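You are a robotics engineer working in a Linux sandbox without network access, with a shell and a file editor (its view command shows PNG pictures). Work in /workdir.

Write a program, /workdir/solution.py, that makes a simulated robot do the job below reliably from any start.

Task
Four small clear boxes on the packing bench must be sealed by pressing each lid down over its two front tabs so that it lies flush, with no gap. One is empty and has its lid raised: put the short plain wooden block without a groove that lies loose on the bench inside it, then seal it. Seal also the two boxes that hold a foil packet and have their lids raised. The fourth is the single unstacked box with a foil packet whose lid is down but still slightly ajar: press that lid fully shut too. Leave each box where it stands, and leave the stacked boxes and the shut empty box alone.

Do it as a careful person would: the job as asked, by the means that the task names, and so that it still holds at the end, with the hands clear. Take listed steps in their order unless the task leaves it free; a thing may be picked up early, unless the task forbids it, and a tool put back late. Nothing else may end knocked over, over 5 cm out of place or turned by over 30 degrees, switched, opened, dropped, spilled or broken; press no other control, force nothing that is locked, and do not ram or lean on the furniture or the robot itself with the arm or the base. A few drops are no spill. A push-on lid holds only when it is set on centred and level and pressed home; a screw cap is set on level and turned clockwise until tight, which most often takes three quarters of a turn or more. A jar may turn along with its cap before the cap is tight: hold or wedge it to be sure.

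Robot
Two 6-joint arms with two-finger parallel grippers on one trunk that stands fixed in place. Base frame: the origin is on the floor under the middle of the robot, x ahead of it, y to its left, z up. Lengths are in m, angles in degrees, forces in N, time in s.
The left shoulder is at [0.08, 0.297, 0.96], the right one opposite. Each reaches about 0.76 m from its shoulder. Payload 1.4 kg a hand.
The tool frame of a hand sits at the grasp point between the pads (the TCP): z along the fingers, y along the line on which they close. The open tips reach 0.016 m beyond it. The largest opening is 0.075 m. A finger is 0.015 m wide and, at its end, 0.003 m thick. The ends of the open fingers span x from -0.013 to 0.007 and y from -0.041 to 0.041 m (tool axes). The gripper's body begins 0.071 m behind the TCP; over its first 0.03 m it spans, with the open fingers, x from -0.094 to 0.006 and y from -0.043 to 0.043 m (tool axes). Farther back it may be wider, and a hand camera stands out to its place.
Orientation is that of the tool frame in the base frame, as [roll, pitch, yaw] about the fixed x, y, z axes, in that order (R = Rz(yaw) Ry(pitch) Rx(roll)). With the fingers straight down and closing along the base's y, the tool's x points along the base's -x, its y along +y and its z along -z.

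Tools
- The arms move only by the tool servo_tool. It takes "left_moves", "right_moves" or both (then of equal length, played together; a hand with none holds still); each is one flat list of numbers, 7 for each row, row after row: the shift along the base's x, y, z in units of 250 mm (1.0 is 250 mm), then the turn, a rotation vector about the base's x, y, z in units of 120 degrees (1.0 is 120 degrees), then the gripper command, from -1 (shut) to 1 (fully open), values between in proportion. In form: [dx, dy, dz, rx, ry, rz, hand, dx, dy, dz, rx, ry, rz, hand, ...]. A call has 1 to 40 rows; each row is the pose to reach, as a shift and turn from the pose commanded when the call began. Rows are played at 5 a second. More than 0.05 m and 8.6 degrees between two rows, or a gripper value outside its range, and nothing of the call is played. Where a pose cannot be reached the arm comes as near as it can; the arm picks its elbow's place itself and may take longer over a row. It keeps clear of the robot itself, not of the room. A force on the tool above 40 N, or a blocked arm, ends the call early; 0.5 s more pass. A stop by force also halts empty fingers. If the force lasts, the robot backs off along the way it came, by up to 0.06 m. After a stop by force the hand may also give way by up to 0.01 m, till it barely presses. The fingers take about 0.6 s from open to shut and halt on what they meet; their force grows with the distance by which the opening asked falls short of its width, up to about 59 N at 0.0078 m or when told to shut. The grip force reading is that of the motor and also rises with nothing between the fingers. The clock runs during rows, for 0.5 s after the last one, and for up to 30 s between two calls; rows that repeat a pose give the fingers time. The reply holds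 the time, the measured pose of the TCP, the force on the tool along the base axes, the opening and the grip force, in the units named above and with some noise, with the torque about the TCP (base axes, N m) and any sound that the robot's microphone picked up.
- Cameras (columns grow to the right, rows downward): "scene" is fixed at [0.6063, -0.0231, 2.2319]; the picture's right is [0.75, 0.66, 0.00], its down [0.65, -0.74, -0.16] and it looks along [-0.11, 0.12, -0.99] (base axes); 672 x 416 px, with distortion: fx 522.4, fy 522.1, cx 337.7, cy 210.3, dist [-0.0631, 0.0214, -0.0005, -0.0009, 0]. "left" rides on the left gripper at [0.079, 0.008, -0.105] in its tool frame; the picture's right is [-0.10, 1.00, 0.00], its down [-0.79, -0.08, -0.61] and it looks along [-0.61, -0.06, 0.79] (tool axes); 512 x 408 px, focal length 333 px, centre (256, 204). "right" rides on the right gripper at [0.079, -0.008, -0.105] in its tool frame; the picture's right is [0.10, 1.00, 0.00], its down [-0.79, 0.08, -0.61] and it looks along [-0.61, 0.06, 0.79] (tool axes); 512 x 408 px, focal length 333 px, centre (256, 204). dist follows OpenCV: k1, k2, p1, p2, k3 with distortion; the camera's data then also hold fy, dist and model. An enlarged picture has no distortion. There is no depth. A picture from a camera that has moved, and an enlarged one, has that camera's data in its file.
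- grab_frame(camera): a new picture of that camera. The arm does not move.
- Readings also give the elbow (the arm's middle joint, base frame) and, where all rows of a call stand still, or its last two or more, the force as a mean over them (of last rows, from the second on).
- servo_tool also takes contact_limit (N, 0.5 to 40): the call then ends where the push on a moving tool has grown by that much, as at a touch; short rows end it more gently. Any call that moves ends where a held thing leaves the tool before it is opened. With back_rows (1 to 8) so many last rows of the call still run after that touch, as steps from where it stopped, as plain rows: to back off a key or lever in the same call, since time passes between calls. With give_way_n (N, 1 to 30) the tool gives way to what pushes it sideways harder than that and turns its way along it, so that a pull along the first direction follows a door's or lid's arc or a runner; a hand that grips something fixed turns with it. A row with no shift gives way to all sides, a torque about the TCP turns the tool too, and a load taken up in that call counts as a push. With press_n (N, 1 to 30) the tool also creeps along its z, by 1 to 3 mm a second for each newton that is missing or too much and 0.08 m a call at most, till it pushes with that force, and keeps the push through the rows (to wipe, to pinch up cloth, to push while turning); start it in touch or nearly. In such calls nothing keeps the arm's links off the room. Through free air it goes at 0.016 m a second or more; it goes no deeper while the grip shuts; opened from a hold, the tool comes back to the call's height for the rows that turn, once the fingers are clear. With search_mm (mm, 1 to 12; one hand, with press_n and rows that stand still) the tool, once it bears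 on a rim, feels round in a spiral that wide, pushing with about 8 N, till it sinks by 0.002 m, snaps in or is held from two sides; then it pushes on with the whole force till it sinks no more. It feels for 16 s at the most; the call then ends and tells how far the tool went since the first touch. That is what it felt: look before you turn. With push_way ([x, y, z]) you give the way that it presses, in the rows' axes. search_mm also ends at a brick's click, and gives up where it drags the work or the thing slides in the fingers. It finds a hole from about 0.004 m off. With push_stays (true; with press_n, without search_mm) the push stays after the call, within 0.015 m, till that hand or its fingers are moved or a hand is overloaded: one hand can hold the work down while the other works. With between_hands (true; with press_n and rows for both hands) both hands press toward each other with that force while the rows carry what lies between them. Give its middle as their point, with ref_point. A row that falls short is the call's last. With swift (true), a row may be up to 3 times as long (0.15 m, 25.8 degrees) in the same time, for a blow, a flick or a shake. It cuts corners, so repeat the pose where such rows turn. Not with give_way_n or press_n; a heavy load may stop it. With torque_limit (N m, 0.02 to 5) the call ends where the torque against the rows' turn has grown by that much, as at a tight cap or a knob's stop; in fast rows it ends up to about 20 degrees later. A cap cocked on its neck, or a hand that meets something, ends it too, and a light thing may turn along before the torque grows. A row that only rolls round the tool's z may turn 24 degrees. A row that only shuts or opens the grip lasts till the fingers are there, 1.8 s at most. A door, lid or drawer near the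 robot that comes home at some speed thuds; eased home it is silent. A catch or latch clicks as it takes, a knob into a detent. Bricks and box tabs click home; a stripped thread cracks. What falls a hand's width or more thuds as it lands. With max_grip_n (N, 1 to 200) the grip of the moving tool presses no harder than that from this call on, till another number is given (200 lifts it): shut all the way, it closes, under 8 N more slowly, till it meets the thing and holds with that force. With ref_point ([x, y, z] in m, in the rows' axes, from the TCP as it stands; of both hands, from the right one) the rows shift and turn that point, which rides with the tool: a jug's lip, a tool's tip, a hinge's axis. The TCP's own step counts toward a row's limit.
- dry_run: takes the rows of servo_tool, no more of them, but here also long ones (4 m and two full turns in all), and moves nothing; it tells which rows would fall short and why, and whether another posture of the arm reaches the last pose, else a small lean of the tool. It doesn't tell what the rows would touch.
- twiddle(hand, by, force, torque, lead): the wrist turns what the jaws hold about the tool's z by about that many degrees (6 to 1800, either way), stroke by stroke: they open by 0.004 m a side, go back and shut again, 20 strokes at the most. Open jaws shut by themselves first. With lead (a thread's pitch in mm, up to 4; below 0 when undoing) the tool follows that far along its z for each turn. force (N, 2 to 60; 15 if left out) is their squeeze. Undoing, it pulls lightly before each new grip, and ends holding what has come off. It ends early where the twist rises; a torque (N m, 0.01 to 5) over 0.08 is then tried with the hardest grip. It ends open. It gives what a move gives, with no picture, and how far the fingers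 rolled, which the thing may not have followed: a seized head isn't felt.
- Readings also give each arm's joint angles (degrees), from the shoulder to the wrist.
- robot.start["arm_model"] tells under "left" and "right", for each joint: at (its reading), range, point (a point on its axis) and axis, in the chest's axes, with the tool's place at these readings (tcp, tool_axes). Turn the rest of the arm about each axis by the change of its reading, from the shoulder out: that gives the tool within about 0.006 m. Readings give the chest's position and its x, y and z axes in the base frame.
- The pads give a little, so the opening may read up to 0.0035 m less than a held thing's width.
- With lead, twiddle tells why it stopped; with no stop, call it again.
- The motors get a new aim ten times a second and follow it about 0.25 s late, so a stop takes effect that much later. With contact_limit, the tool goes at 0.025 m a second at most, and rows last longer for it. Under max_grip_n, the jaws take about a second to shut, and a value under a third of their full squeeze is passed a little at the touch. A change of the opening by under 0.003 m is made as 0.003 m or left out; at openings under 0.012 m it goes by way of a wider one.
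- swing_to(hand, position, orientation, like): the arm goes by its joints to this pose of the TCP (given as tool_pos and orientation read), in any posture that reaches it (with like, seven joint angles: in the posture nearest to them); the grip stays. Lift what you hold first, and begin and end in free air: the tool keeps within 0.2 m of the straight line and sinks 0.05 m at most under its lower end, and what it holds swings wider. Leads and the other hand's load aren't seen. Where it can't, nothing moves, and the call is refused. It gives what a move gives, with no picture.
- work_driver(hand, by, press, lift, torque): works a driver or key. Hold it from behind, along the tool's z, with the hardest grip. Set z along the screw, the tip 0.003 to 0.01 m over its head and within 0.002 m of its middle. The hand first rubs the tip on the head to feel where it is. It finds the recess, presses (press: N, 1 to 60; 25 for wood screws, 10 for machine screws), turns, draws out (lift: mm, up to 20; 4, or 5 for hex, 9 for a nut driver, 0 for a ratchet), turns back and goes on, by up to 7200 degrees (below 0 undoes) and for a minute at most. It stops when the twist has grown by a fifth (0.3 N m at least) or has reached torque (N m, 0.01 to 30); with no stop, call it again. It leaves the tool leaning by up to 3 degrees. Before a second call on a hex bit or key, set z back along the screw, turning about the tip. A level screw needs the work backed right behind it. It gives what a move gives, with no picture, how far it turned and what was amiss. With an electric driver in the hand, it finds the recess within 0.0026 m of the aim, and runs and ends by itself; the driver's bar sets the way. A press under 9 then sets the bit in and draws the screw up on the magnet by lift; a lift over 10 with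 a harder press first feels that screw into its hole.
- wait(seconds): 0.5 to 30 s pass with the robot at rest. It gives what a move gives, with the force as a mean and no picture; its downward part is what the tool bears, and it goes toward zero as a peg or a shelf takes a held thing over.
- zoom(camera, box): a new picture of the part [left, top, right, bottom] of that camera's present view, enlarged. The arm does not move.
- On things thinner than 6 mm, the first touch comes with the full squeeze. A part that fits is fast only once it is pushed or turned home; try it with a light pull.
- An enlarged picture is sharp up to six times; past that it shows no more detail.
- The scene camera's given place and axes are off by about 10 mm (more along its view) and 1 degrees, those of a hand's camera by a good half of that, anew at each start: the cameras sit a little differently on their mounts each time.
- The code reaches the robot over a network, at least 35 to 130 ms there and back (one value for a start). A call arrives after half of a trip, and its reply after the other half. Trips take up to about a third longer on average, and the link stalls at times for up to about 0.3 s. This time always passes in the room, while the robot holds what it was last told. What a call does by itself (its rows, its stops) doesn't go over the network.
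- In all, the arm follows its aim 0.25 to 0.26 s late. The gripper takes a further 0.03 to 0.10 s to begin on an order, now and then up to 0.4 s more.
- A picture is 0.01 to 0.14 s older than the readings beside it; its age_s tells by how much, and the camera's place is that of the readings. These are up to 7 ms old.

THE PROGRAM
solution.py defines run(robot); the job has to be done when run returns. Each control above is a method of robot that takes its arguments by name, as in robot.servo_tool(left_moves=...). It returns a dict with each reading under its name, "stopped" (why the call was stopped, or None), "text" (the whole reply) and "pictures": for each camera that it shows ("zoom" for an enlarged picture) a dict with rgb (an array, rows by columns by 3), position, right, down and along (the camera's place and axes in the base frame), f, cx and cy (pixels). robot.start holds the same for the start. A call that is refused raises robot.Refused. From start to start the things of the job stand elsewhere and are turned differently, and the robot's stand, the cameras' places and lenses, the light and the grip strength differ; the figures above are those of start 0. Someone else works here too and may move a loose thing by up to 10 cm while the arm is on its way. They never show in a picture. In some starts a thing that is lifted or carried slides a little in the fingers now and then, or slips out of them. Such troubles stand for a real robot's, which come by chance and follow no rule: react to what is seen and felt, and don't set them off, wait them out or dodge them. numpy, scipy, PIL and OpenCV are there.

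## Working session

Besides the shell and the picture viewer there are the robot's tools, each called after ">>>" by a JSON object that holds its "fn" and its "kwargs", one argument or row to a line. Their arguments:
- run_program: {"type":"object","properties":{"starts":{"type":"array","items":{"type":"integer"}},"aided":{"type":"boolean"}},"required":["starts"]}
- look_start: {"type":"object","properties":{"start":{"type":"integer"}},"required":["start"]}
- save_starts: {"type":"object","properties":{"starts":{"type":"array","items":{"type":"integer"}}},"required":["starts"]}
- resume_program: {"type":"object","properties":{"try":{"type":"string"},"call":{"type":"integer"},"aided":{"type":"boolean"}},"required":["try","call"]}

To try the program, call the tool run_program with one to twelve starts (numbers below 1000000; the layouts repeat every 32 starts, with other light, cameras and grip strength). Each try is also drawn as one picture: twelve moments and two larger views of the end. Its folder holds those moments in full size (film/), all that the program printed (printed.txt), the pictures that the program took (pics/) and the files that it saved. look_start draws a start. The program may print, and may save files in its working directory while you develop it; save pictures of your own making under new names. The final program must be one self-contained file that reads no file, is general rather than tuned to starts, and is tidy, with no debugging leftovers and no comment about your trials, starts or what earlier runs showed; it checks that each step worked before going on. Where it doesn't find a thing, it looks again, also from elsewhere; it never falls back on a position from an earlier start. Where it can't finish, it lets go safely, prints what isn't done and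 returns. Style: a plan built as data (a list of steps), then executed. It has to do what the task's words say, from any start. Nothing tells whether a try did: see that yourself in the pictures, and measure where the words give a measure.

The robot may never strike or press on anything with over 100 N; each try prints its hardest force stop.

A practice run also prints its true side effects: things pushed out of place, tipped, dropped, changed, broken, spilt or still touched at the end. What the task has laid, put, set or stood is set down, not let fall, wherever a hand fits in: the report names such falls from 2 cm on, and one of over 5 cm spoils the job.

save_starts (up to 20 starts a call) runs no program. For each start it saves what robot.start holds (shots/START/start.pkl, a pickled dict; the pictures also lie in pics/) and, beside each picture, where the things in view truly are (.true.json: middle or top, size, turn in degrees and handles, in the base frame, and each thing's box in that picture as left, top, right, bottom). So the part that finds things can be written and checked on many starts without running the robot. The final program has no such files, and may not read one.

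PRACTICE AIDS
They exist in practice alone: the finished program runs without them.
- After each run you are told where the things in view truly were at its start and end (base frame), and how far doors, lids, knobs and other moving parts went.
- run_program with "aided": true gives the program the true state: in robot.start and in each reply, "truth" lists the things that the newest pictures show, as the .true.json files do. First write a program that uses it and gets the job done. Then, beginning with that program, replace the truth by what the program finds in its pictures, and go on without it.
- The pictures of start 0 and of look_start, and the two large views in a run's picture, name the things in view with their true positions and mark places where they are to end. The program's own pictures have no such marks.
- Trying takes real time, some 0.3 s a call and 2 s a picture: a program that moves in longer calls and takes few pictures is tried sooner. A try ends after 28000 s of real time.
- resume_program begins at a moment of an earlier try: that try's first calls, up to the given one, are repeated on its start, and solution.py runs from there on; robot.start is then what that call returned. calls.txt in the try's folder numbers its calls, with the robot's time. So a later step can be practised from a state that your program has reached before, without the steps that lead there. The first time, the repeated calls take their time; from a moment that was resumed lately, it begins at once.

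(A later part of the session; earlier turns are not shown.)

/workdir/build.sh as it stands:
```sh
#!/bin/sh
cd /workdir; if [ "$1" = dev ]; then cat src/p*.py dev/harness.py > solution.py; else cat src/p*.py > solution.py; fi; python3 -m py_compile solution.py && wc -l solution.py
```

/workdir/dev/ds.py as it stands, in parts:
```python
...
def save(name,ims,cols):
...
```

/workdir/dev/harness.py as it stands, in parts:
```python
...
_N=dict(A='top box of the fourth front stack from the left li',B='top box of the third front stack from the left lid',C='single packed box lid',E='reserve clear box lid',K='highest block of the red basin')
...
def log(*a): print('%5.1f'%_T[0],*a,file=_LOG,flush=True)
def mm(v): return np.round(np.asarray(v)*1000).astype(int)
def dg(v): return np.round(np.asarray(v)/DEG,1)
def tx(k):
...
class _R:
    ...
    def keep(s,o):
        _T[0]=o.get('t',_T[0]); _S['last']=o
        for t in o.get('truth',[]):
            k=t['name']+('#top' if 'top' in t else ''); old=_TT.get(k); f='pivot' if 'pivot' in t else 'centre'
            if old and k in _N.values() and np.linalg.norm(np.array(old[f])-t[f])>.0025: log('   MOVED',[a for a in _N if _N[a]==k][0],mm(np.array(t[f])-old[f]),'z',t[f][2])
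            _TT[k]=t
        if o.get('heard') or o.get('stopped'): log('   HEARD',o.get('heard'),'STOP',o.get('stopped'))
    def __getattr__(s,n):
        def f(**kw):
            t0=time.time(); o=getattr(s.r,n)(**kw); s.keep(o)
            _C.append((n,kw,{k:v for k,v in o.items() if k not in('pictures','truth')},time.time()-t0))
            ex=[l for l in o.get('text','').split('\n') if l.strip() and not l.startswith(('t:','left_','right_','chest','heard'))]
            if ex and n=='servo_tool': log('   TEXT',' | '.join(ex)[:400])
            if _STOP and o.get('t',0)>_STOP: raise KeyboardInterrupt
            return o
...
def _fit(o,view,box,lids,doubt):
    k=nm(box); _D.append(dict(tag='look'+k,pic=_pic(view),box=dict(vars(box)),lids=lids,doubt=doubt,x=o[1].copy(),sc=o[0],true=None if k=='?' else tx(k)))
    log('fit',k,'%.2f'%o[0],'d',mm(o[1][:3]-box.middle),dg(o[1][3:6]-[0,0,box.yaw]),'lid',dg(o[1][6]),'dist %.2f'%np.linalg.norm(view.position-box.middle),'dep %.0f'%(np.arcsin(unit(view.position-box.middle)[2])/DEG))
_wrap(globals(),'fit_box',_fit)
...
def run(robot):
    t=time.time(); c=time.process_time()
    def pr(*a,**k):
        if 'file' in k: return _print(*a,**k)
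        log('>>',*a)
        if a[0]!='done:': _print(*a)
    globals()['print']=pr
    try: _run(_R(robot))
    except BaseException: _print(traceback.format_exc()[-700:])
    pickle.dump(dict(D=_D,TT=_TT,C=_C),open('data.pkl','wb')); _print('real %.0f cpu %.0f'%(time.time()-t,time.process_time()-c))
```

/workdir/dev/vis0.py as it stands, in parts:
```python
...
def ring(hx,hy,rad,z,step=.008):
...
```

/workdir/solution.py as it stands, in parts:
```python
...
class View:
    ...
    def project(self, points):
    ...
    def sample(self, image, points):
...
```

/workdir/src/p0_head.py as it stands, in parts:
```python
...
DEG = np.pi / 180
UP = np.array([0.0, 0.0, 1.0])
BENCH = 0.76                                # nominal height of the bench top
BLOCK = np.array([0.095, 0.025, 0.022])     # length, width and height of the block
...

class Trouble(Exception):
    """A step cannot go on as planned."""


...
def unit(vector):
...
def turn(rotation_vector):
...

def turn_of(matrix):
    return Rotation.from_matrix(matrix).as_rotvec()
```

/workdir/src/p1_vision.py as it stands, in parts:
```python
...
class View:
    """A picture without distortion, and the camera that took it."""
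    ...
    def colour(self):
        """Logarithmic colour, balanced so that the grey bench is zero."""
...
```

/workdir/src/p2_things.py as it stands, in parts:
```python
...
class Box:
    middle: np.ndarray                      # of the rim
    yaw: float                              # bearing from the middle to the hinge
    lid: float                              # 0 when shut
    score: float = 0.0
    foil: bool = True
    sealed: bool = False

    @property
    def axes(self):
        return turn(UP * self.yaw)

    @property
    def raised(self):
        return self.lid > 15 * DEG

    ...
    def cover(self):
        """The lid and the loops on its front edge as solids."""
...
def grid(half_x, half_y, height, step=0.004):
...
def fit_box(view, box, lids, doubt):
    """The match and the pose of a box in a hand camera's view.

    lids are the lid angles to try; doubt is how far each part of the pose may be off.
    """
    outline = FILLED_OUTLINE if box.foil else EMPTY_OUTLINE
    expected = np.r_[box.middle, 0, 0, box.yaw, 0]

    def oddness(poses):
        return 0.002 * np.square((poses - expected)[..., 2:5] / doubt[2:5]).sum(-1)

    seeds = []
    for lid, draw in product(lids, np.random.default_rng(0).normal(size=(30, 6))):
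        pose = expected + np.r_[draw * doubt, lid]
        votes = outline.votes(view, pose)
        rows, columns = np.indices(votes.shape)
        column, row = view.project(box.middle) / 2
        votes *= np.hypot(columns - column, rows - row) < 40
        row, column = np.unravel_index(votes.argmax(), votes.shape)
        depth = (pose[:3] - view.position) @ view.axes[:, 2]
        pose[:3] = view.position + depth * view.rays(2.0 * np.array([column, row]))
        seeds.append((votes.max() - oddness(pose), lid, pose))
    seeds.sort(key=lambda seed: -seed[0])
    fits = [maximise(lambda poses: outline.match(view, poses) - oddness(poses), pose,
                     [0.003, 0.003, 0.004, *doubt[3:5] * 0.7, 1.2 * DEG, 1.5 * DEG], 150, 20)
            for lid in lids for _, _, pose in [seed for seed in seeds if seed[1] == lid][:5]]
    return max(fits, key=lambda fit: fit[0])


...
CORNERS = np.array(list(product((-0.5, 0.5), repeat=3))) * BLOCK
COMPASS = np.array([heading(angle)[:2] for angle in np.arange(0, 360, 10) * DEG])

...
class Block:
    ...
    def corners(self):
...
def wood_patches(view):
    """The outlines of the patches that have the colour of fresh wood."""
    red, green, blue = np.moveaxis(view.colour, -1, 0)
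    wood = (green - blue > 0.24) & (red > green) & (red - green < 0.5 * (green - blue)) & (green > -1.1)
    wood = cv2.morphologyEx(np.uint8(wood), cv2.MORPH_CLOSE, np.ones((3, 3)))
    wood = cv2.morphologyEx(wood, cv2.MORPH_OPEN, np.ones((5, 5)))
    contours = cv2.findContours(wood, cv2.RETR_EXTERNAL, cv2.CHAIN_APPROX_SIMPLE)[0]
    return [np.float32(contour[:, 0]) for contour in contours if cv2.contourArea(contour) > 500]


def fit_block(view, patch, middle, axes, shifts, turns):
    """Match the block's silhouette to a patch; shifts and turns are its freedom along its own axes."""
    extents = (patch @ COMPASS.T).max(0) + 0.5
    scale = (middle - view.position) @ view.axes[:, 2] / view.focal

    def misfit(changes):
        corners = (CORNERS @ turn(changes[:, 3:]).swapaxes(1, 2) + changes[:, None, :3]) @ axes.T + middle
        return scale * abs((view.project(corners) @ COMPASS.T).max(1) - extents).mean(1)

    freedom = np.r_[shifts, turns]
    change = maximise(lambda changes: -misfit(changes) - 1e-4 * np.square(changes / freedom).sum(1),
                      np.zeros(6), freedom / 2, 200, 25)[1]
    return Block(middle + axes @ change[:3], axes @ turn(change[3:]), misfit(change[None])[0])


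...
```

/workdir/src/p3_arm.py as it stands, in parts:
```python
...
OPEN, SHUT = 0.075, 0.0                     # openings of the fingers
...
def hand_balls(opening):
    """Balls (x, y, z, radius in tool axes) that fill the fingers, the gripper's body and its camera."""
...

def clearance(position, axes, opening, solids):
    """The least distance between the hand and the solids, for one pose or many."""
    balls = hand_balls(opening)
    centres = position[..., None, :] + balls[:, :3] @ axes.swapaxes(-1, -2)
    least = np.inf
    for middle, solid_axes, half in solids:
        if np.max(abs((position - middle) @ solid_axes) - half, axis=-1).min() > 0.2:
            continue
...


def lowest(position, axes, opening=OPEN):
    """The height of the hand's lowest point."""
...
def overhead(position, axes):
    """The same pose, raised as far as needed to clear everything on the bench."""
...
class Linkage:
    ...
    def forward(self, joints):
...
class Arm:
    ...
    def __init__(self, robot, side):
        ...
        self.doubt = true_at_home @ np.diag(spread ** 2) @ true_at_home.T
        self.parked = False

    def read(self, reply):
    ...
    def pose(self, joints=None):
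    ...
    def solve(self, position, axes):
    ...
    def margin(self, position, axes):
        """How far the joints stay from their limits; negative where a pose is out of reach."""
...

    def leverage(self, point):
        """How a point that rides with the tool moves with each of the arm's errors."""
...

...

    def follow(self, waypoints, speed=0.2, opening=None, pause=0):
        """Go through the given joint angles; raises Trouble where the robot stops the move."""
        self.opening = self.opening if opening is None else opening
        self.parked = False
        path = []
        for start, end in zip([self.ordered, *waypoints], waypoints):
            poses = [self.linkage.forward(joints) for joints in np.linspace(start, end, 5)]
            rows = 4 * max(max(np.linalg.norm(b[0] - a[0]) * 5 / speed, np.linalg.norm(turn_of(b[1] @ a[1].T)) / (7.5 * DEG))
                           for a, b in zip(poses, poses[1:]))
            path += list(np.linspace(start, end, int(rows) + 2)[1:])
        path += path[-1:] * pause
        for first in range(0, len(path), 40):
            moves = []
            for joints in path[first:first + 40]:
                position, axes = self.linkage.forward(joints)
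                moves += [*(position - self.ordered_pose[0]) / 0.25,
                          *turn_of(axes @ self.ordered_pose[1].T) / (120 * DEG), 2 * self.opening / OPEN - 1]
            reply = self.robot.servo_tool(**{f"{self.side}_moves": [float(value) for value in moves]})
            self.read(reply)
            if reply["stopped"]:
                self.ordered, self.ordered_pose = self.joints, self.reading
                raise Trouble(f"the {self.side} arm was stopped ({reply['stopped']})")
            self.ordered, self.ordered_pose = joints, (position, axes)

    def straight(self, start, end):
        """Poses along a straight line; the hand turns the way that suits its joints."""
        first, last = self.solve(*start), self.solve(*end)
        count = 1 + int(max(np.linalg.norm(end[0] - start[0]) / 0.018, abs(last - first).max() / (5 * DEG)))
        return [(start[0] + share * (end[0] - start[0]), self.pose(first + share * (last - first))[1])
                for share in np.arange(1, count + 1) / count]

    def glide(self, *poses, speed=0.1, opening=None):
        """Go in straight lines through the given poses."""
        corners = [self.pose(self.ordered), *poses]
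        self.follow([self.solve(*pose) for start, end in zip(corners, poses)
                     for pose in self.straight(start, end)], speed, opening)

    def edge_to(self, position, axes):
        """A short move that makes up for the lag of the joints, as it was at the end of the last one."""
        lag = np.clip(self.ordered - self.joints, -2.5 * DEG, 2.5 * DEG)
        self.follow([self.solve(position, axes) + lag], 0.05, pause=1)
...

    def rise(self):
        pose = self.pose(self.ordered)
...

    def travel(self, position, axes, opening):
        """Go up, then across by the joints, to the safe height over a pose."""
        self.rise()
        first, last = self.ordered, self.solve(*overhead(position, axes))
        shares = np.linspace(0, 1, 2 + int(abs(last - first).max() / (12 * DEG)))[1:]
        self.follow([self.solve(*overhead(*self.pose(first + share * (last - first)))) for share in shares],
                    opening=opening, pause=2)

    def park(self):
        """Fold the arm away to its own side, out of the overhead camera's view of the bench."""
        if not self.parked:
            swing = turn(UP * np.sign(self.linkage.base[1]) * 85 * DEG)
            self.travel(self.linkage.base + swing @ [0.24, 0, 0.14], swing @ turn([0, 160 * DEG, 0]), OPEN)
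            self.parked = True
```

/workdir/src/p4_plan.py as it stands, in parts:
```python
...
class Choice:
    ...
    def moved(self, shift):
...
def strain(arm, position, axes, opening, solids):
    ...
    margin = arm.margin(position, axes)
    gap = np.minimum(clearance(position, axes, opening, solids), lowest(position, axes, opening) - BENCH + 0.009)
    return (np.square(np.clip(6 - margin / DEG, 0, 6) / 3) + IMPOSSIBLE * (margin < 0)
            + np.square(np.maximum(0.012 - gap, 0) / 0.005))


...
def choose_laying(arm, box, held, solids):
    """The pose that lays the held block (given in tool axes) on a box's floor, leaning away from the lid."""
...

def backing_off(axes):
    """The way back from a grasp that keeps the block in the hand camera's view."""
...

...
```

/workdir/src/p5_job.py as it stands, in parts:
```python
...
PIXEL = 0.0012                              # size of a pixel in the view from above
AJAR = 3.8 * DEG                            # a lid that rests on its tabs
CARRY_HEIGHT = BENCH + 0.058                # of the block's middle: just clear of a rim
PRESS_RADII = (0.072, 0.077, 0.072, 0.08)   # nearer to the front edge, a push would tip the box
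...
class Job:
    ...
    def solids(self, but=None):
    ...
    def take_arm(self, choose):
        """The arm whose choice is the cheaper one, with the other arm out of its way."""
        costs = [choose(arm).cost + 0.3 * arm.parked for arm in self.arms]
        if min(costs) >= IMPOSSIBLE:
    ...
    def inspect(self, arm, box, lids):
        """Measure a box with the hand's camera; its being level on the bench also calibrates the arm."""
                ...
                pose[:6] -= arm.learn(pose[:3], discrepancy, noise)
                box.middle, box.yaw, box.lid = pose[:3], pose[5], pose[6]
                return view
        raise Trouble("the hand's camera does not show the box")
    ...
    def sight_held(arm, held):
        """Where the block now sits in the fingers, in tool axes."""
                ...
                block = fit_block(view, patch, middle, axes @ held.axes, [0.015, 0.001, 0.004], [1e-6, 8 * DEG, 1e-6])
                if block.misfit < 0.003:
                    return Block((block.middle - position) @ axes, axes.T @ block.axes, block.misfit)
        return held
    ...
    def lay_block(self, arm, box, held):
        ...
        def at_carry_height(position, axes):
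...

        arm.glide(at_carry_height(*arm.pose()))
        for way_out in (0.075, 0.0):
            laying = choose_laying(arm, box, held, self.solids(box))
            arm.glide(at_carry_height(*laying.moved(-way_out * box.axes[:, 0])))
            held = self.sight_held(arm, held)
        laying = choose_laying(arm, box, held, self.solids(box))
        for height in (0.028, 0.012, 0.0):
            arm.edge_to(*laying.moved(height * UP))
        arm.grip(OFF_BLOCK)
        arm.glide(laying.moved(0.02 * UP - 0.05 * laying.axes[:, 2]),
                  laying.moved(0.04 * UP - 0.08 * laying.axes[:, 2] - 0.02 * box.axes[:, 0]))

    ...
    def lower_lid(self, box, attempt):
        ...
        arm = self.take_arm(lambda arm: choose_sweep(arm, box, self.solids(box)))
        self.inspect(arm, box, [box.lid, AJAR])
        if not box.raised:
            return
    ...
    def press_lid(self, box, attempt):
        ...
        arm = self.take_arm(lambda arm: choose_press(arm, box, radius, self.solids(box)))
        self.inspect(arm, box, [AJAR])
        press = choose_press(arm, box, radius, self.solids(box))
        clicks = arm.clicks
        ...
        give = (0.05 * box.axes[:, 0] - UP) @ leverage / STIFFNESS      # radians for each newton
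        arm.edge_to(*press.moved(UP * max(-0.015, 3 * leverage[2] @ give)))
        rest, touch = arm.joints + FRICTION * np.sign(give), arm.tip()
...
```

View /workdir/pics/m0.png

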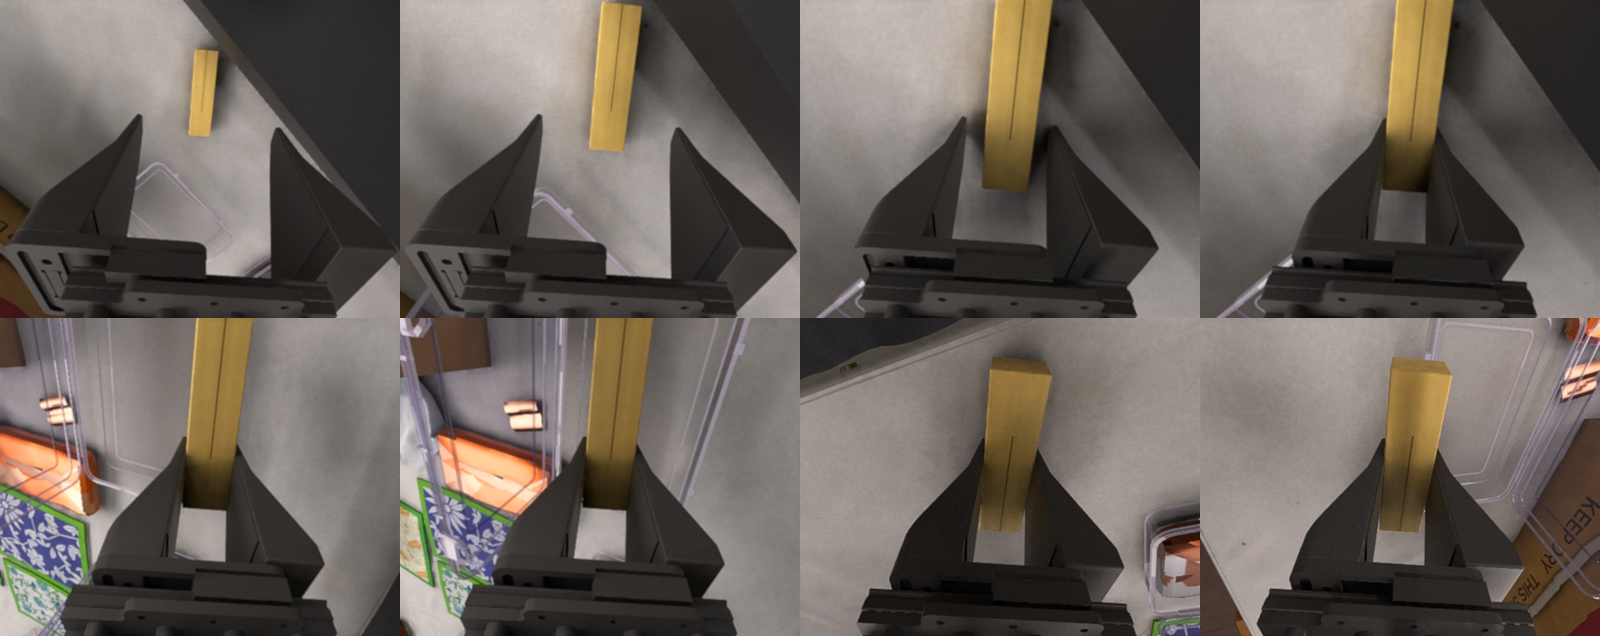

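```bash
cd /workdir && cat > dev/t_wood.py <<'E'
exec(open('/workdir/dev/lib.py').read())
ims=[]
for f in sys.argv[1:]:
    rgb=cv2.imread(f)[...,::-1].copy(); v=View(dict(rgb=rgb,position=[0,0,0],right=[1,0,0],down=[0,1,0],along=[0,0,1],f=333,cx=256,cy=204))
    im=rgb.copy()
    for p in wood_patches(v): cv2.polylines(im,[np.int32(p)],True,(255,0,0),1)
    ims.append(im[:300,120:400])
    if '032' in f:
        for r in range(150,250,10): c=v.colour[r,262]; print(r,rgb[r,262],c,'g-b %.2f r-g %.2f'%(c[1]-c[2],c[0]-c[1]))
        for col in range(215,240,4): c=v.colour[220,col]; print('col',col,rgb[220,col],c,'g-b %.2f r-g %.2f'%(c[1]-c[2],c[0]-c[1]))
        c=v.colour[20,10]; print('carton',rgb[20,10],c,'g-b %.2f r-g %.2f'%(c[1]-c[2],c[0]-c[1]))
save('m0.png',ims,5)
E
python3 dev/t_wood.py runs/012_start22/pics/0{26,28,32,35}_right.png $(ls runs/012_start4/pics/*right.png | sed -n 6p)
```

```text
150 [151 120  62] [ 0.037 -0.125 -0.648] g-b 0.52 r-g 0.16
160 [147 117  59] [ 0.017 -0.144 -0.685] g-b 0.54 r-g 0.16
170 [138 109  54] [-0.035 -0.199 -0.74 ] g-b 0.54 r-g 0.16
180 [120  94  47] [-0.16  -0.325 -0.852] g-b 0.53 r-g 0.17
190 [87 69 34] [-0.43  -0.579 -1.07 ] g-b 0.49 r-g 0.15
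200 [68 53 25] [-0.625 -0.771 -1.25 ] g-b 0.48 r-g 0.15
210 [51 39 16] [-0.837 -0.979 -1.462] g-b 0.48 r-g 0.14
220 [46 35 14] [-0.91  -1.047 -1.519] g-b 0.47 r-g 0.14
230 [43 33 12] [-0.961 -1.095 -1.578] g-b 0.48 r-g 0.13
240 [41 31 12] [-0.996 -1.134 -1.587] g-b 0.45 r-g 0.14
col 215 [52 48 46] [-0.818 -0.837 -0.854] g-b 0.02 r-g 0.02
col 219 [52 49 45] [-0.829 -0.838 -0.882] g-b 0.04 r-g 0.01
col 223 [43 40 37] [-0.943 -0.953 -0.996] g-b 0.04 r-g 0.01
col 227 [49 44 40] [-0.859 -0.895 -0.953] g-b 0.06 r-g 0.04
col 231 [45 37 25] [-0.926 -1.02  -1.237] g-b 0.22 r-g 0.09
col 235 [18 11  3] [-1.438 -1.584 -1.868] g-b 0.28 r-g 0.15
col 239 [16 12  3] [-1.502 -1.602 -1.899] g-b 0.30 r-g 0.10
carton [77 56 44] [-0.526 -0.728 -0.883] g-b 0.16 r-g 0.20
```

View /workdir/pics/m0.png

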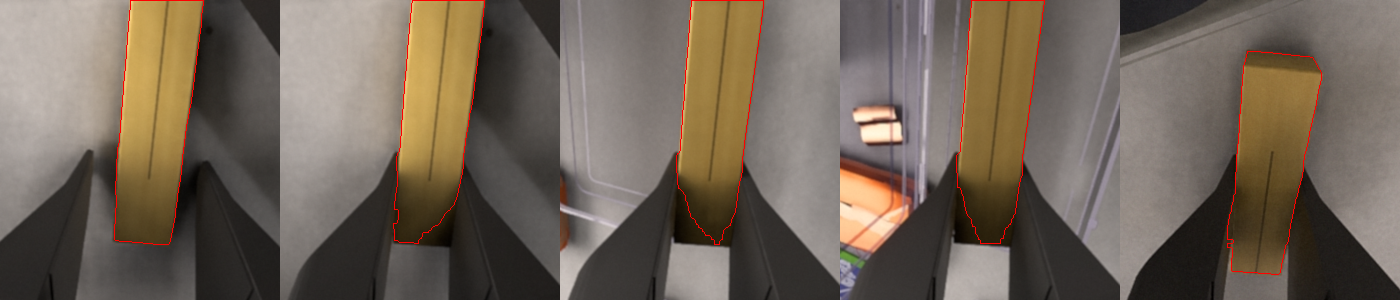

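```bash
cd /workdir && python3 - <<'E'
def sub(f,pairs):
    s=open(f).read()
    for a,b in pairs:
        if isinstance(a,tuple):
            i=s.index(a[0]); j=s.index(a[1],i) if a[1] else len(s); s=s[:i]+b+s[j:]
        else:
            assert s.count(a)==1,(a,s.count(a)); s=s.replace(a,b)
    open(f,'w').write(s)
open('dev/ed.py','w').write('''def sub(f,pairs):
    s=open(f).read()
    for a,b in pairs:
        if isinstance(a,tuple):
            i=s.index(a[0]); j=s.index(a[1],i) if a[1] else len(s); s=s[:i]+b+s[j:]
        else:
            assert s.count(a)==1,(a,s.count(a)); s=s.replace(a,b)
    open(f,'w').write(s)
''')
sub('src/p2_things.py',[
("    sealed: bool = False\n",""),
("""    wood = (green - blue > 0.24) & (red > green) & (red - green < 0.5 * (green - blue)) & (green > -1.1)
""","""    yellow = green - blue
    wood = (yellow > np.where(green > -1.1, 0.24, 0.32)) & (red > green) & (red - green < 0.5 * yellow)
"""),
("""COMPASS = ""","""LONG_EDGES = np.concatenate(np.linspace(CORNERS[:4], CORNERS[4:], 12))
COMPASS = """),
(("    def misfit(changes):","    freedom = np.r_"),'''    frame = np.array(view.rgb.shape[1::-1]) - 0.5

    def misfit(changes):
        points = LONG_EDGES @ turn(changes[:, 3:]).swapaxes(1, 2) + changes[:, None, :3]
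        pixels = view.project(points @ axes.T + middle)
        framed = np.clip(pixels, -0.5, frame)
        framed[abs(framed - pixels).max(-1) > 30] = patch.mean(0)
        return scale * abs((framed @ COMPASS.T).max(1) - extents).mean(1)

'''),
("""    scale = (middle - view.position) @ view.axes[:, 2] / view.focal

    frame""","""    scale = (middle - view.position) @ view.axes[:, 2] / view.focal
    frame"""),
("    return max(fits, key=lambda fit: fit[0])\n",
 "    # A lowered lid's edges run along the rim's, so they find support even where the lid is raised.\n    return max(fits, key=lambda fit: fit[0] * (1.0 if fit[1][6] > RAISED else 0.75))\n"),
("self.lid > 15 * DEG","self.lid > RAISED"),
])
sub('src/p0_head.py',[("\n\nclass Trouble","AJAR = 3.8 * DEG                            # the angle of a lid that rests on its tabs\nRAISED = 15 * DEG                           # beyond this angle a lid counts as raised\n\n\nclass Trouble")])
sub('src/p3_arm.py',[
(("def clearance(","    centres = "),'''def clearance(position, axes, balls, solids):
    """The least distance between balls that ride with the tool and the solids, for one pose or many."""
'''),
("    def leverage(self, point):",'''    def aim(self, position, axes):
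        """The joint angles for a pose; the hand is tilted outward where it does not reach otherwise."""
        tilts = np.arange(0, 60) * DEG
        tilted = turn(tilts[:, None] * unit(np.cross(position - self.linkage.base, UP))) @ axes
        ease = np.minimum(self.margin(position, tilted), 1.5 * DEG) - 0.05 * tilts
        return self.solve(position, tilted[ease.argmax()])

    def leverage(self, point):'''),
(("    def follow(","    def rise("),'''    def follow(self, waypoints, speed=0.2, opening=None, pause=0):
        """Go through the given joint angles; raises Trouble where the robot cuts the move short."""
        self.opening = self.opening if opening is None else opening
        self.place = None
        low, high = self.linkage.limits.T
        waypoints = np.clip(waypoints, low + 0.5 * DEG, high - 0.5 * DEG)
        path = []
        for start, end in zip([self.ordered, *waypoints], waypoints):
            poses = [self.linkage.forward(joints) for joints in np.linspace(start, end, 5)]
            shift, angle = 4 * np.max([apart(*pair) for pair in zip(poses, poses[1:])], axis=0)
            path += list(np.linspace(start, end, int(max(5 * shift / speed, angle / (7.5 * DEG))) + 2)[1:])
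        path += path[-1:] * pause
        for first in range(0, len(path), 40):
            moves = []
            for joints in path[first:first + 40]:
                position, axes = self.linkage.forward(joints)
                moves += [*(position - self.ordered_pose[0]) / 0.25,
                          *turn_of(axes @ self.ordered_pose[1].T) / (120 * DEG), 2 * self.opening / OPEN - 1]
            reply = self.robot.servo_tool(**{f"{self.side}_moves": [float(value) for value in moves]})
            self.read(reply)
            if reply["stopped"] or "out of reach" in reply["text"]:
                self.give_up(reply["stopped"] or "out of reach")
            self.ordered, self.ordered_pose = joints, (position, axes)

    def give_up(self, reason):
        """After a move that was cut short, the next one counts from where the arm has got to."""
        self.ordered, self.ordered_pose = self.joints, self.reading
        raise Trouble(f"the {self.side} arm did not finish its move ({reason})")

    def straight(self, *corners):
        """Poses along straight lines between the given ones; the hand turns as suits its joints."""
        poses = []
        for start, end in zip(corners, corners[1:]):
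            first, last = self.aim(*start), self.aim(*end)
            count = 1 + int(max(apart(start, end)[0] / 0.018, abs(last - first).max() / (5 * DEG)))
            poses += [(start[0] + share * (end[0] - start[0]), self.pose(first + share * (last - first))[1])
                      for share in np.arange(1, count + 1) / count]
        return poses

    def glide(self, *poses, speed=0.1, opening=None):
        """Go in straight lines through the given poses."""
        self.follow([self.aim(*pose) for pose in self.straight(self.pose(self.ordered), *poses)], speed, opening)

    def edge_to(self, position, axes):
        """A short move that makes up for the lag of the joints, as it was at the end of the last one."""
        lag = np.clip(self.ordered - self.joints, -2.5 * DEG, 2.5 * DEG)
        self.follow([self.aim(position, axes) + lag], 0.05, pause=1)

    def grip(self, opening):
        self.follow([self.ordered], opening=opening, pause=3)

'''),
(("    def travel(",None),'''    def travel(self, position, axes, opening):
        """Go up, then across by the joints, to the safe height over a pose."""
        self.rise()
        first, last = self.ordered, self.aim(*overhead(position, axes))
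        shares = np.linspace(0, 1, 2 + int(abs(last - first).max() / (12 * DEG)))[1:]
        self.follow([self.aim(*overhead(*self.pose(first + share * (last - first)))) for share in shares],
                    opening=opening, pause=2)
        if np.any(apart(self.ordered_pose, self.reading) > np.array([0.025, 4 * DEG])):
            self.give_up("it came to rest elsewhere")

    def park(self):
        """Fold the arm away to its own side, out of the overhead camera's view of the bench."""
        if self.place != "parked":
            swing = turn(UP * np.sign(self.linkage.base[1]) * 85 * DEG)
            self.travel(self.linkage.base + swing @ [0.24, 0, 0.14], swing @ turn([0, 160 * DEG, 0]), OPEN)
            self.place = "parked"


'''),
("        self.parked = False\n","        self.place = None                   # \"parked\", or the box that it has just looked at\n"),
])
sub('src/p0_head.py',[("def turn_of(matrix):\n    return Rotation.from_matrix(matrix).as_rotvec()\n",'''def turn_of(matrix):
    return Rotation.from_matrix(matrix).as_rotvec()


def apart(pose, other):
    """The distance and the angle between two poses, each a position and a matrix of axes."""
    return np.linalg.norm([pose[0] - other[0], turn_of(pose[1] @ other[1].T)], axis=1)
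''')])
sub('src/p4_plan.py',[
("    gap = np.minimum(clearance(position, axes, opening, solids), lowest(position, axes, opening) - BENCH + 0.009)\n",
 "    gap = np.minimum(clearance(position, axes, hand_balls(opening), solids),\n                     lowest(position, axes, opening) - BENCH + 0.009)\n"),
("def backing_off(axes):",'''def choose_route(arm, box, held, start, goal, solids):
    """The corners of a way for the held block: straight, round the box's front, or else over the top."""
    inward = box.axes[:, 0]
    corner = start[0] + inward * ((goal[0] - start[0]) @ inward)
    routes = [[start, goal], [start, (corner, start[1]), goal], [start, overhead(*start), overhead(*goal), goal]]
    block = [[*held.middle + along * held.axes[:, 0], 0.016] for along in np.linspace(-0.036, 0.036, 5)]
    balls = np.r_[hand_balls(BLOCK[1]), block]

    def cost(route):
        positions, axes = map(np.array, zip(*arm.straight(*route)))
        gaps = clearance(positions, axes, balls, solids + box.cover())
        return len(route) + np.max(np.maximum(0.02 - gaps, 0)) / 0.004

    return min(routes, key=cost)


def backing_off(axes):'''),
])
sub('src/p5_job.py',[
("AJAR = 3.8 * DEG                            # a lid that rests on its tabs\n",""),
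("0.3 * arm.parked","0.3 * (arm.place == \"parked\")"),
("""box.middle, box.yaw, box.lid = pose[:3], pose[5], pose[6]
""","""box.middle, box.yaw, box.lid = pose[:3], pose[5], pose[6] if pose[6] > RAISED else AJAR
                arm.place = box
"""),
("if block.misfit < 0.003:\n                    return Block","if block.misfit < 0.001:\n                    return Block"),
(("        arm.glide(at_carry_height(*arm.pose()))","        for height in (0.028"),'''        laying = choose_laying(arm, box, held, self.solids(box))
        in_front = at_carry_height(*laying.moved(-0.075 * box.axes[:, 0]))
        arm.glide(*choose_route(arm, box, held, at_carry_height(*arm.pose()), in_front, self.solids(box)))
        held = self.sight_held(arm, held)
        laying = choose_laying(arm, box, held, self.solids(box))
        arm.glide(at_carry_height(laying.position, laying.axes))
        held = self.sight_held(arm, held)
        laying = choose_laying(arm, box, held, self.solids(box))
'''),
("        self.inspect(arm, box, [box.lid, AJAR])\n","        if arm.place is not box:\n            self.inspect(arm, box, [box.lid, AJAR])\n"),
("        self.inspect(arm, box, [AJAR])\n","        if arm.place is not box:\n            self.inspect(arm, box, [AJAR])\n"),
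("max(-0.015, 3 * leverage[2] @ give)","max(-0.006, 3 * leverage[2] @ give)"),
])
sub('dev/harness.py',[("not l.startswith(('t:',","'joints allow' not in l and not l.startswith(('t:',"),
("""            if old and k in _N.values() and np.linalg.norm(np.array(old[f])-t[f])>.0025: log('   MOVED',[a for a in _N if _N[a]==k][0],mm(np.array(t[f])-old[f]),'z',t[f][2])
""","""            if k in _N.values():
                ref=_S.setdefault('ref'+k,t[f]); _S.setdefault('first'+k,t)
                if np.linalg.norm(np.array(ref)-t[f])>.0025: log('   MOVED',[a for a in _N if _N[a]==k][0],mm(np.array(t[f])-ref),'z',t[f][2]); _S['ref'+k]=t[f]
"""),
("""    log('fit',k,""","""    fb=Box(o[1][:3],o[1][5],0); ring=grid(.045,.069,0); ring=ring[(abs(ring[:,0])>.036)|(abs(ring[:,1])>.06)]
    log('fit',k,'tint %.3f'%np.median(view.sample(view.tint,fb.points(ring))),"""),
("    pickle.dump(dict(D","    _print('END',{k:(float(dg(tx(k)[6])),int(1000*np.linalg.norm(np.array(_TT[_N[k]]['pivot'])-_S['first'+_N[k]]['pivot']))) for k in 'EBAC' if tx(k) is not None})\n    pickle.dump(dict(D"),
])
E
./build.sh dev; grep -n "parked\|clearance(" solution.py dev/t_plan.py
```

```text
1204 solution.py
solution.py:444:def clearance(position, axes, balls, solids):
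solution.py:571:        self.place = None                   # "parked", or the box that it has just looked at
solution.py:704:        if self.place != "parked":
solution.py:707:            self.place = "parked"
solution.py:747:    gap = np.minimum(clearance(position, axes, hand_balls(opening), solids),
solution.py:822:        gaps = clearance(positions, axes, balls, solids + box.cover())
solution.py:874:        costs = [choose(arm).cost + 0.3 * (arm.place == "parked") for arm in self.arms]
dev/t_plan.py:15:    o='%2d %s grasp c%.1f t%.0f gap%.0f lay c%.1f t%.0f gap%.0f'%(s,a.side[0],g.cost,tl(g),1000*clearance(g.position,g.axes,AROUND_BLOCK,sol(B,'')),l.cost,tl(l),1000*clearance(l.position,l.axes,OFF_BLOCK,B['E'].walls()+B['E'].cover()))
```

>>> {"fn": "run_program", "kwargs": {
  "starts": [22,25,3,9],
  "aided": true
}}

```text
start 22: the program ran to its end; ended at 269 s after 139 calls; force stops 0; side effects: none; picture: runs/014_start22/film.png
truly, at the start (base frame, m): highest block of the red basin middle [0.209, -0.25, 0.771], turned 43.0 degrees; reserve clear box top [0.352, -0.156, 0.763], turned -92.0 degrees; reserve clear box lid middle [0.406, -0.158, 0.841], turned to 85.0 degrees (shut 0.0, open 175.0); top box of the fourth front stack from the left li middle [0.405, 0.282, 0.841], turned to 80.0 degrees (shut 0.0, open 175.0); top box of the third front stack from the left lid middle [0.378, 0.063, 0.841], turned to 80.0 degrees (shut 0.0, open 175.0); single packed box lid middle [0.771, 0.088, 0.801], turned to 3.8 degrees (shut 0.0, open 175.0); boxed foil packet middle [0.326, 0.065, 0.775], turned -92.0 degrees; top box of the third front stack from the left middle [0.327, 0.065, 0.773], turned -92.0 degrees; boxed foil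 packet middle [0.359, 0.284, 0.775], turned -92.0 degrees; reserve clear box middle [0.35, -0.156, 0.773], turned -92.0 degrees; top box of the fourth front stack from the left middle [0.354, 0.284, 0.773], turned -92.0 degrees; square foil scrap middle [0.452, -0.132, 0.763], its own corners [[0.465, -0.114, 0.76], [0.432, -0.122, 0.76], [0.439, -0.149, 0.764], [0.472, -0.141, 0.765]], 100% lying open; blue flowered mat middle [0.542, 0.061, 0.762], its own corners [[0.456, 0.142, 0.762], [0.443, -0.002, 0.762], [0.627, -0.019, 0.762], [0.64, 0.125, 0.762]], 100% lying open; loose foil packet middle [0.481, -0.067, 0.771], turned -3.0 degrees; teal flowered mat middle [0.548, 0.211, 0.762], its own corners [[0.459, 0.29, 0.762], [0.447, 0.151, 0.762], [0.636, 0.134, 0.762], [0.648, 0.272, 0.762]], 100% lying open; half-round grooved block middle [0.562, -0.233, 0.9], turned 155.0 degrees
truly, at the end (base frame, m): highest block of the red basin middle [0.35, -0.155, 0.775], turned -94.0 degrees; reserve clear box top [0.361, -0.177, 0.763], turned -104.0 degrees; reserve clear box lid middle [0.448, -0.199, 0.826], turned to 126.9 degrees (shut 0.0, open 175.0); top box of the fourth front stack from the left li middle [0.354, 0.284, 0.794], turned to -0.0 degrees (shut 0.0, open 175.0); top box of the third front stack from the left lid middle [0.328, 0.065, 0.794], turned to -0.0 degrees (shut 0.0, open 175.0); single packed box lid middle [0.78, 0.09, 0.797], turned to -0.0 degrees (shut 0.0, open 175.0)
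truly, parts that move: reserve clear box lid turns from 0 (shut) to 175 (open) degrees: 85 at the start, 85 to 126.9 on the way, 126.9 at the end; top box of the fourth front stack from the left li turns from 0 (shut) to 175 (open) degrees: 80 at the start, -0 to 80 on the way, -0 at the end; top box of the third front stack from the left lid turns from 0 (shut) to 175 (open) degrees: 80 at the start, -0 to 80 on the way, -0 at the end; single packed box lid turns from 0 (shut) to 175 (open) degrees: 3.8 at the start, -0 to 3.8 on the way, -0 at the end; empty clear box lid turns from 0 (shut) to 175 (open) degrees: 0 at the start, 0 to 0 on the way, 0 at the end; stacked clear box lid turns from 0 (shut) to 175 (open) degrees: -0 at the start, -0 to -0 on the way, -0 at the end; stacked clear box lid turns from 0 (shut) to 175 (open) degrees: -0 at the start, -0 to -0 on the way, -0 at the end; stacked clear box lid turns from 0 (shut) to 175 (open) degrees: -0 at the start, -0 to -0 on the way, -0 at the end
could not lower the lid of the empty box: the lid is still raised
could not lower the lid of the empty box: the lid is still raised
could not lower the lid of the empty box: the lid is still raised
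could not lower the lid of the empty box: the lid is still raised
not done: lower the lid of the empty box
not done: press the lid of the empty box
END {'E': (126.9, 32), 'B': (-0.0, 0), 'A': (-0.0, 0), 'C': (-0.0, 11)}
real 1046 cpu 45

start 25: the program ran to its end; ended at 239 s after 141 calls; force stops 0; side effects: none; picture: runs/014_start25/film.png
truly, at the start (base frame, m): highest block of the red basin middle [0.223, -0.079, 0.771], turned -2.0 degrees; reserve clear box top [0.337, -0.151, 0.763], turned -94.0 degrees; reserve clear box lid middle [0.391, -0.155, 0.841], turned to 85.0 degrees (shut 0.0, open 175.0); top box of the fourth front stack from the left li middle [0.404, 0.285, 0.841], turned to 80.0 degrees (shut 0.0, open 175.0); top box of the third front stack from the left lid middle [0.37, 0.067, 0.841], turned to 80.0 degrees (shut 0.0, open 175.0); single packed box lid middle [0.764, 0.079, 0.801], turned to 3.8 degrees (shut 0.0, open 175.0); boxed foil packet middle [0.319, 0.07, 0.775], turned -94.0 degrees; reserve clear box middle [0.335, -0.151, 0.773], turned -94.0 degrees; top box of the third front stack from the left middle [0.319, 0.07, 0.773], turned -94.0 degrees; boxed foil packet middle [0.358, 0.288, 0.775], turned -94.0 degrees; top box of the fourth front stack from the left middle [0.353, 0.289, 0.773], turned -94.0 degrees; square foil scrap middle [0.437, -0.13, 0.763], its own corners [[0.451, -0.113, 0.76], [0.418, -0.12, 0.76], [0.424, -0.147, 0.764], [0.457, -0.14, 0.765]], 100% lying open; loose foil packet middle [0.469, -0.067, 0.771], turned -5.0 degrees; half-round grooved block middle [0.544, -0.235, 0.9], turned 153.0 degrees; grooved block middle [0.559, -0.207, 0.869], turned -6.0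 degrees; grooved block middle [0.493, -0.322, 0.883], turned -99.0 degrees
truly, at the end (base frame, m): highest block of the red basin middle [0.342, -0.148, 0.775], turned -94.0 degrees; reserve clear box top [0.335, -0.15, 0.763], turned -94.0 degrees; reserve clear box lid middle [0.334, -0.15, 0.794], turned to -0.0 degrees (shut 0.0, open 175.0); top box of the fourth front stack from the left li middle [0.354, 0.288, 0.794], turned to -0.0 degrees (shut 0.0, open 175.0); top box of the third front stack from the left lid middle [0.32, 0.07, 0.794], turned to -0.0 degrees (shut 0.0, open 175.0); single packed box lid middle [0.792, 0.086, 0.797], turned to -0.0 degrees (shut 0.0, open 175.0); grooved block middle [0.502, -0.435, 0.885], turned -114.0 degrees
truly, parts that move: reserve clear box lid turns from 0 (shut) to 175 (open) degrees: 85 at the start, -0 to 85.2 on the way, -0 at the end; top box of the fourth front stack from the left li turns from 0 (shut) to 175 (open) degrees: 80 at the start, -0 to 80 on the way, -0 at the end; top box of the third front stack from the left lid turns from 0 (shut) to 175 (open) degrees: 80 at the start, -0 to 80 on the way, -0 at the end; single packed box lid turns from 0 (shut) to 175 (open) degrees: 3.8 at the start, -0 to 3.8 on the way, -0 at the end; empty clear box lid turns from 0 (shut) to 175 (open) degrees: 0 at the start, 0 to 0 on the way, 0 at the end; stacked clear box lid turns from 0 (shut) to 175 (open) degrees: -0 at the start, -0 to -0 on the way, -0 at the end; stacked clear box lid turns from 0 (shut) to 175 (open) degrees: -0 at the start, -0 to -0 on the way, -0 at the end; stacked clear box lid turns from 0 (shut) to 175 (open) degrees: -0 at the start, -0 to -0 on the way, -0 at the end
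could not press the lid of the ajar box: the tabs did not click
END {'E': (-0.0, 2), 'B': (-0.0, 0), 'A': (-0.0, 0), 'C': (-0.0, 29)}
real 396 cpu 35

start 3: the program ran to its end; ended at 502 s after 337 calls; force stops 0; side effects: none; picture: runs/014_start3/film.png
truly, at the start (base frame, m): highest block of the red basin middle [0.25, -0.011, 0.771], turned 52.0 degrees; reserve clear box top [0.408, -0.107, 0.763], turned -92.0 degrees; reserve clear box lid middle [0.462, -0.108, 0.841], turned to 85.0 degrees (shut 0.0, open 175.0); top box of the fourth front stack from the left li middle [0.458, 0.34, 0.841], turned to 80.0 degrees (shut 0.0, open 175.0); top box of the third front stack from the left lid middle [0.437, 0.12, 0.841], turned to 80.0 degrees (shut 0.0, open 175.0); single packed box lid middle [0.83, 0.156, 0.801], turned to 3.8 degrees (shut 0.0, open 175.0); boxed foil packet middle [0.385, 0.12, 0.775], turned -90.0 degrees; top box of the third front stack from the left middle [0.386, 0.12, 0.773], turned -90.0 degrees; boxed foil packet middle [0.412, 0.34, 0.775], turned -90.0 degrees; top box of the fourth front stack from the left middle [0.407, 0.34, 0.773], turned -90.0 degrees; reserve clear box middle [0.406, -0.107, 0.773], turned -92.0 degrees; square foil scrap middle [0.516, -0.072, 0.763], its own corners [[0.529, -0.054, 0.76], [0.496, -0.063, 0.76], [0.503, -0.09, 0.764], [0.536, -0.081, 0.765]], 100% lying open; long foil scrap middle [0.491, 0.425, 0.761], its own corners [[0.478, 0.452, 0.76], [0.482, 0.397, 0.76], [0.504, 0.398, 0.76], [0.501, 0.453, 0.76]], 100% lying open; loose foil packet middle [0.544, -0.007, 0.771], turned -1.0 degrees; teal flowered mat middle [0.603, 0.273, 0.762], its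 own corners [[0.512, 0.349, 0.762], [0.503, 0.21, 0.762], [0.693, 0.198, 0.762], [0.701, 0.337, 0.762]], 100% lying open; blue flowered mat middle [0.601, 0.122, 0.762], its own corners [[0.513, 0.202, 0.762], [0.504, 0.057, 0.762], [0.688, 0.045, 0.762], [0.697, 0.19, 0.762]], 100% lying open
truly, at the end (base frame, m): highest block of the red basin middle [0.411, -0.114, 0.775], turned 86.0 degrees; reserve clear box top [0.408, -0.107, 0.763], turned -92.0 degrees; reserve clear box lid middle [0.407, -0.106, 0.794], turned to -0.0 degrees (shut 0.0, open 175.0); top box of the fourth front stack from the left li middle [0.407, 0.34, 0.794], turned to -0.0 degrees (shut 0.0, open 175.0); top box of the third front stack from the left lid middle [0.387, 0.121, 0.794], turned to -0.0 degrees (shut 0.0, open 175.0); single packed box lid middle [0.833, 0.155, 0.797], turned to -0.0 degrees (shut 0.0, open 175.0)
truly, parts that move: reserve clear box lid turns from 0 (shut) to 175 (open) degrees: 85 at the start, -0 to 85 on the way, -0 at the end; top box of the fourth front stack from the left li turns from 0 (shut) to 175 (open) degrees: 80 at the start, -0 to 80 on the way, -0 at the end; top box of the third front stack from the left lid turns from 0 (shut) to 175 (open) degrees: 80 at the start, -0 to 80 on the way, -0 at the end; single packed box lid turns from 0 (shut) to 175 (open) degrees: 3.8 at the start, -0 to 3.8 on the way, -0 at the end; empty clear box lid turns from 0 (shut) to 175 (open) degrees: 0 at the start, 0 to 0 on the way, 0 at the end; stacked clear box lid turns from 0 (shut) to 175 (open) degrees: -0 at the start, -0 to -0 on the way, -0 at the end; stacked clear box lid turns from 0 (shut) to 175 (open) degrees: -0 at the start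, -0 to -0 on the way, -0 at the end; stacked clear box lid turns from 0 (shut) to 175 (open) degrees: -0 at the start, -0 to -0 on the way, -0 at the end
could not put the block into the empty box: the block could not be lined up
could not put the block into the empty box: the block could not be lined up
could not put the block into the empty box: the block could not be lined up
END {'E': (-0.0, 0), 'B': (-0.0, 0), 'A': (-0.0, 0), 'C': (-0.0, 4)}
real 659 cpu 81

start 9: the program ran to its end; ended at 269 s after 151 calls; force stops 0; side effects: none; picture: runs/014_start9/film.png
truly, at the start (base frame, m): highest block of the red basin middle [0.247, -0.077, 0.771], turned 79.0 degrees; reserve clear box top [0.334, -0.221, 0.763], turned -142.0 degrees; reserve clear box lid middle [0.367, -0.263, 0.841], turned to 85.0 degrees (shut 0.0, open 175.0); top box of the fourth front stack from the left li middle [0.704, 0.021, 0.841], turned to 80.0 degrees (shut 0.0, open 175.0); top box of the third front stack from the left lid middle [0.519, -0.1, 0.841], turned to 80.0 degrees (shut 0.0, open 175.0); single packed box lid middle [0.79, -0.385, 0.801], turned to 3.8 degrees (shut 0.0, open 175.0); reserve clear box middle [0.333, -0.219, 0.773], turned -142.0 degrees; half-round grooved block middle [0.309, -0.458, 0.9], turned -153.0 degrees; grooved block middle [0.311, -0.451, 0.883], turned -147.0 degrees; half-round grooved block middle [0.41, -0.431, 0.9], turned 105.0 degrees; square foil scrap middle [0.417, -0.281, 0.763], its own corners [[0.439, -0.28, 0.76], [0.412, -0.26, 0.76], [0.395, -0.283, 0.764], [0.422, -0.303, 0.765]], 100% lying open; half-round grooved block middle [0.385, -0.447, 0.882], turned 94.0 degrees; boxed foil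 packet middle [0.486, -0.059, 0.775], turned -142.0 degrees; grooved block middle [0.44, -0.423, 0.869], turned -54.0 degrees; grooved block middle [0.437, -0.444, 0.895], turned -75.0 degrees; top box of the third front stack from the left middle [0.487, -0.06, 0.773], turned -142.0 degrees
truly, at the end (base frame, m): highest block of the red basin middle [0.339, -0.234, 0.775], turned 37.0 degrees; reserve clear box top [0.334, -0.221, 0.763], turned -142.0 degrees; reserve clear box lid middle [0.333, -0.22, 0.794], turned to -0.0 degrees (shut 0.0, open 175.0); top box of the fourth front stack from the left li middle [0.673, 0.06, 0.794], turned to -0.0 degrees (shut 0.0, open 175.0); top box of the third front stack from the left lid middle [0.487, -0.06, 0.794], turned to -0.0 degrees (shut 0.0, open 175.0); single packed box lid middle [0.8, -0.419, 0.796], turned to -0.0 degrees (shut 0.0, open 175.0); half-round grooved block middle [0.216, -0.613, 0.894], turned -156.0 degrees; half-round grooved block middle [0.233, -0.565, 0.887], turned -149.0 degrees; grooved block middle [0.233, -0.534, 0.885], turned -162.0 degrees; grooved block middle [0.174, -0.597, 0.847], turned 100.0 degrees; grooved block middle [0.222, -0.606, 0.878], turned -149.0 degrees; grooved block middle [0.233, -0.633, 0.881], turned -149.0 degrees; half-round grooved block middle [0.222, -0.592, 0.848], turned -62.0 degrees; grooved block middle [0.224, -0.694, 0.891], turned 104.0 degrees; half-round grooved block middle [0.276, -0.542, 0.877], turned -122.0 degrees; grooved block middle [0.263, -0.563, 0.847], turned -52.0 degrees
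truly, parts that move: reserve clear box lid turns from 0 (shut) to 175 (open) degrees: 85 at the start, -0 to 85 on the way, -0 at the end; top box of the fourth front stack from the left li turns from 0 (shut) to 175 (open) degrees: 80 at the start, -0 to 80 on the way, -0 at the end; top box of the third front stack from the left lid turns from 0 (shut) to 175 (open) degrees: 80 at the start, -0 to 80 on the way, -0 at the end; single packed box lid turns from 0 (shut) to 175 (open) degrees: 3.8 at the start, -0 to 3.8 on the way, -0 at the end; empty clear box lid turns from 0 (shut) to 175 (open) degrees: 0 at the start, 0 to 0 on the way, 0 at the end; stacked clear box lid turns from 0 (shut) to 175 (open) degrees: -0 at the start, -0 to -0 on the way, -0 at the end; stacked clear box lid turns from 0 (shut) to 175 (open) degrees: -0 at the start, -0 to -0 on the way, -0 at the end; stacked clear box lid turns from 0 (shut) to 175 (open) degrees: -0 at the start, -0 to -0 on the way, -0 at the end
could not press the lid of the ajar box: the tabs did not click
could not press the lid of the ajar box: the tabs did not click
END {'E': (-0.0, 0), 'B': (-0.0, 0), 'A': (-0.0, 1), 'C': (-0.0, 35)}
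real 433 cpu 36
```

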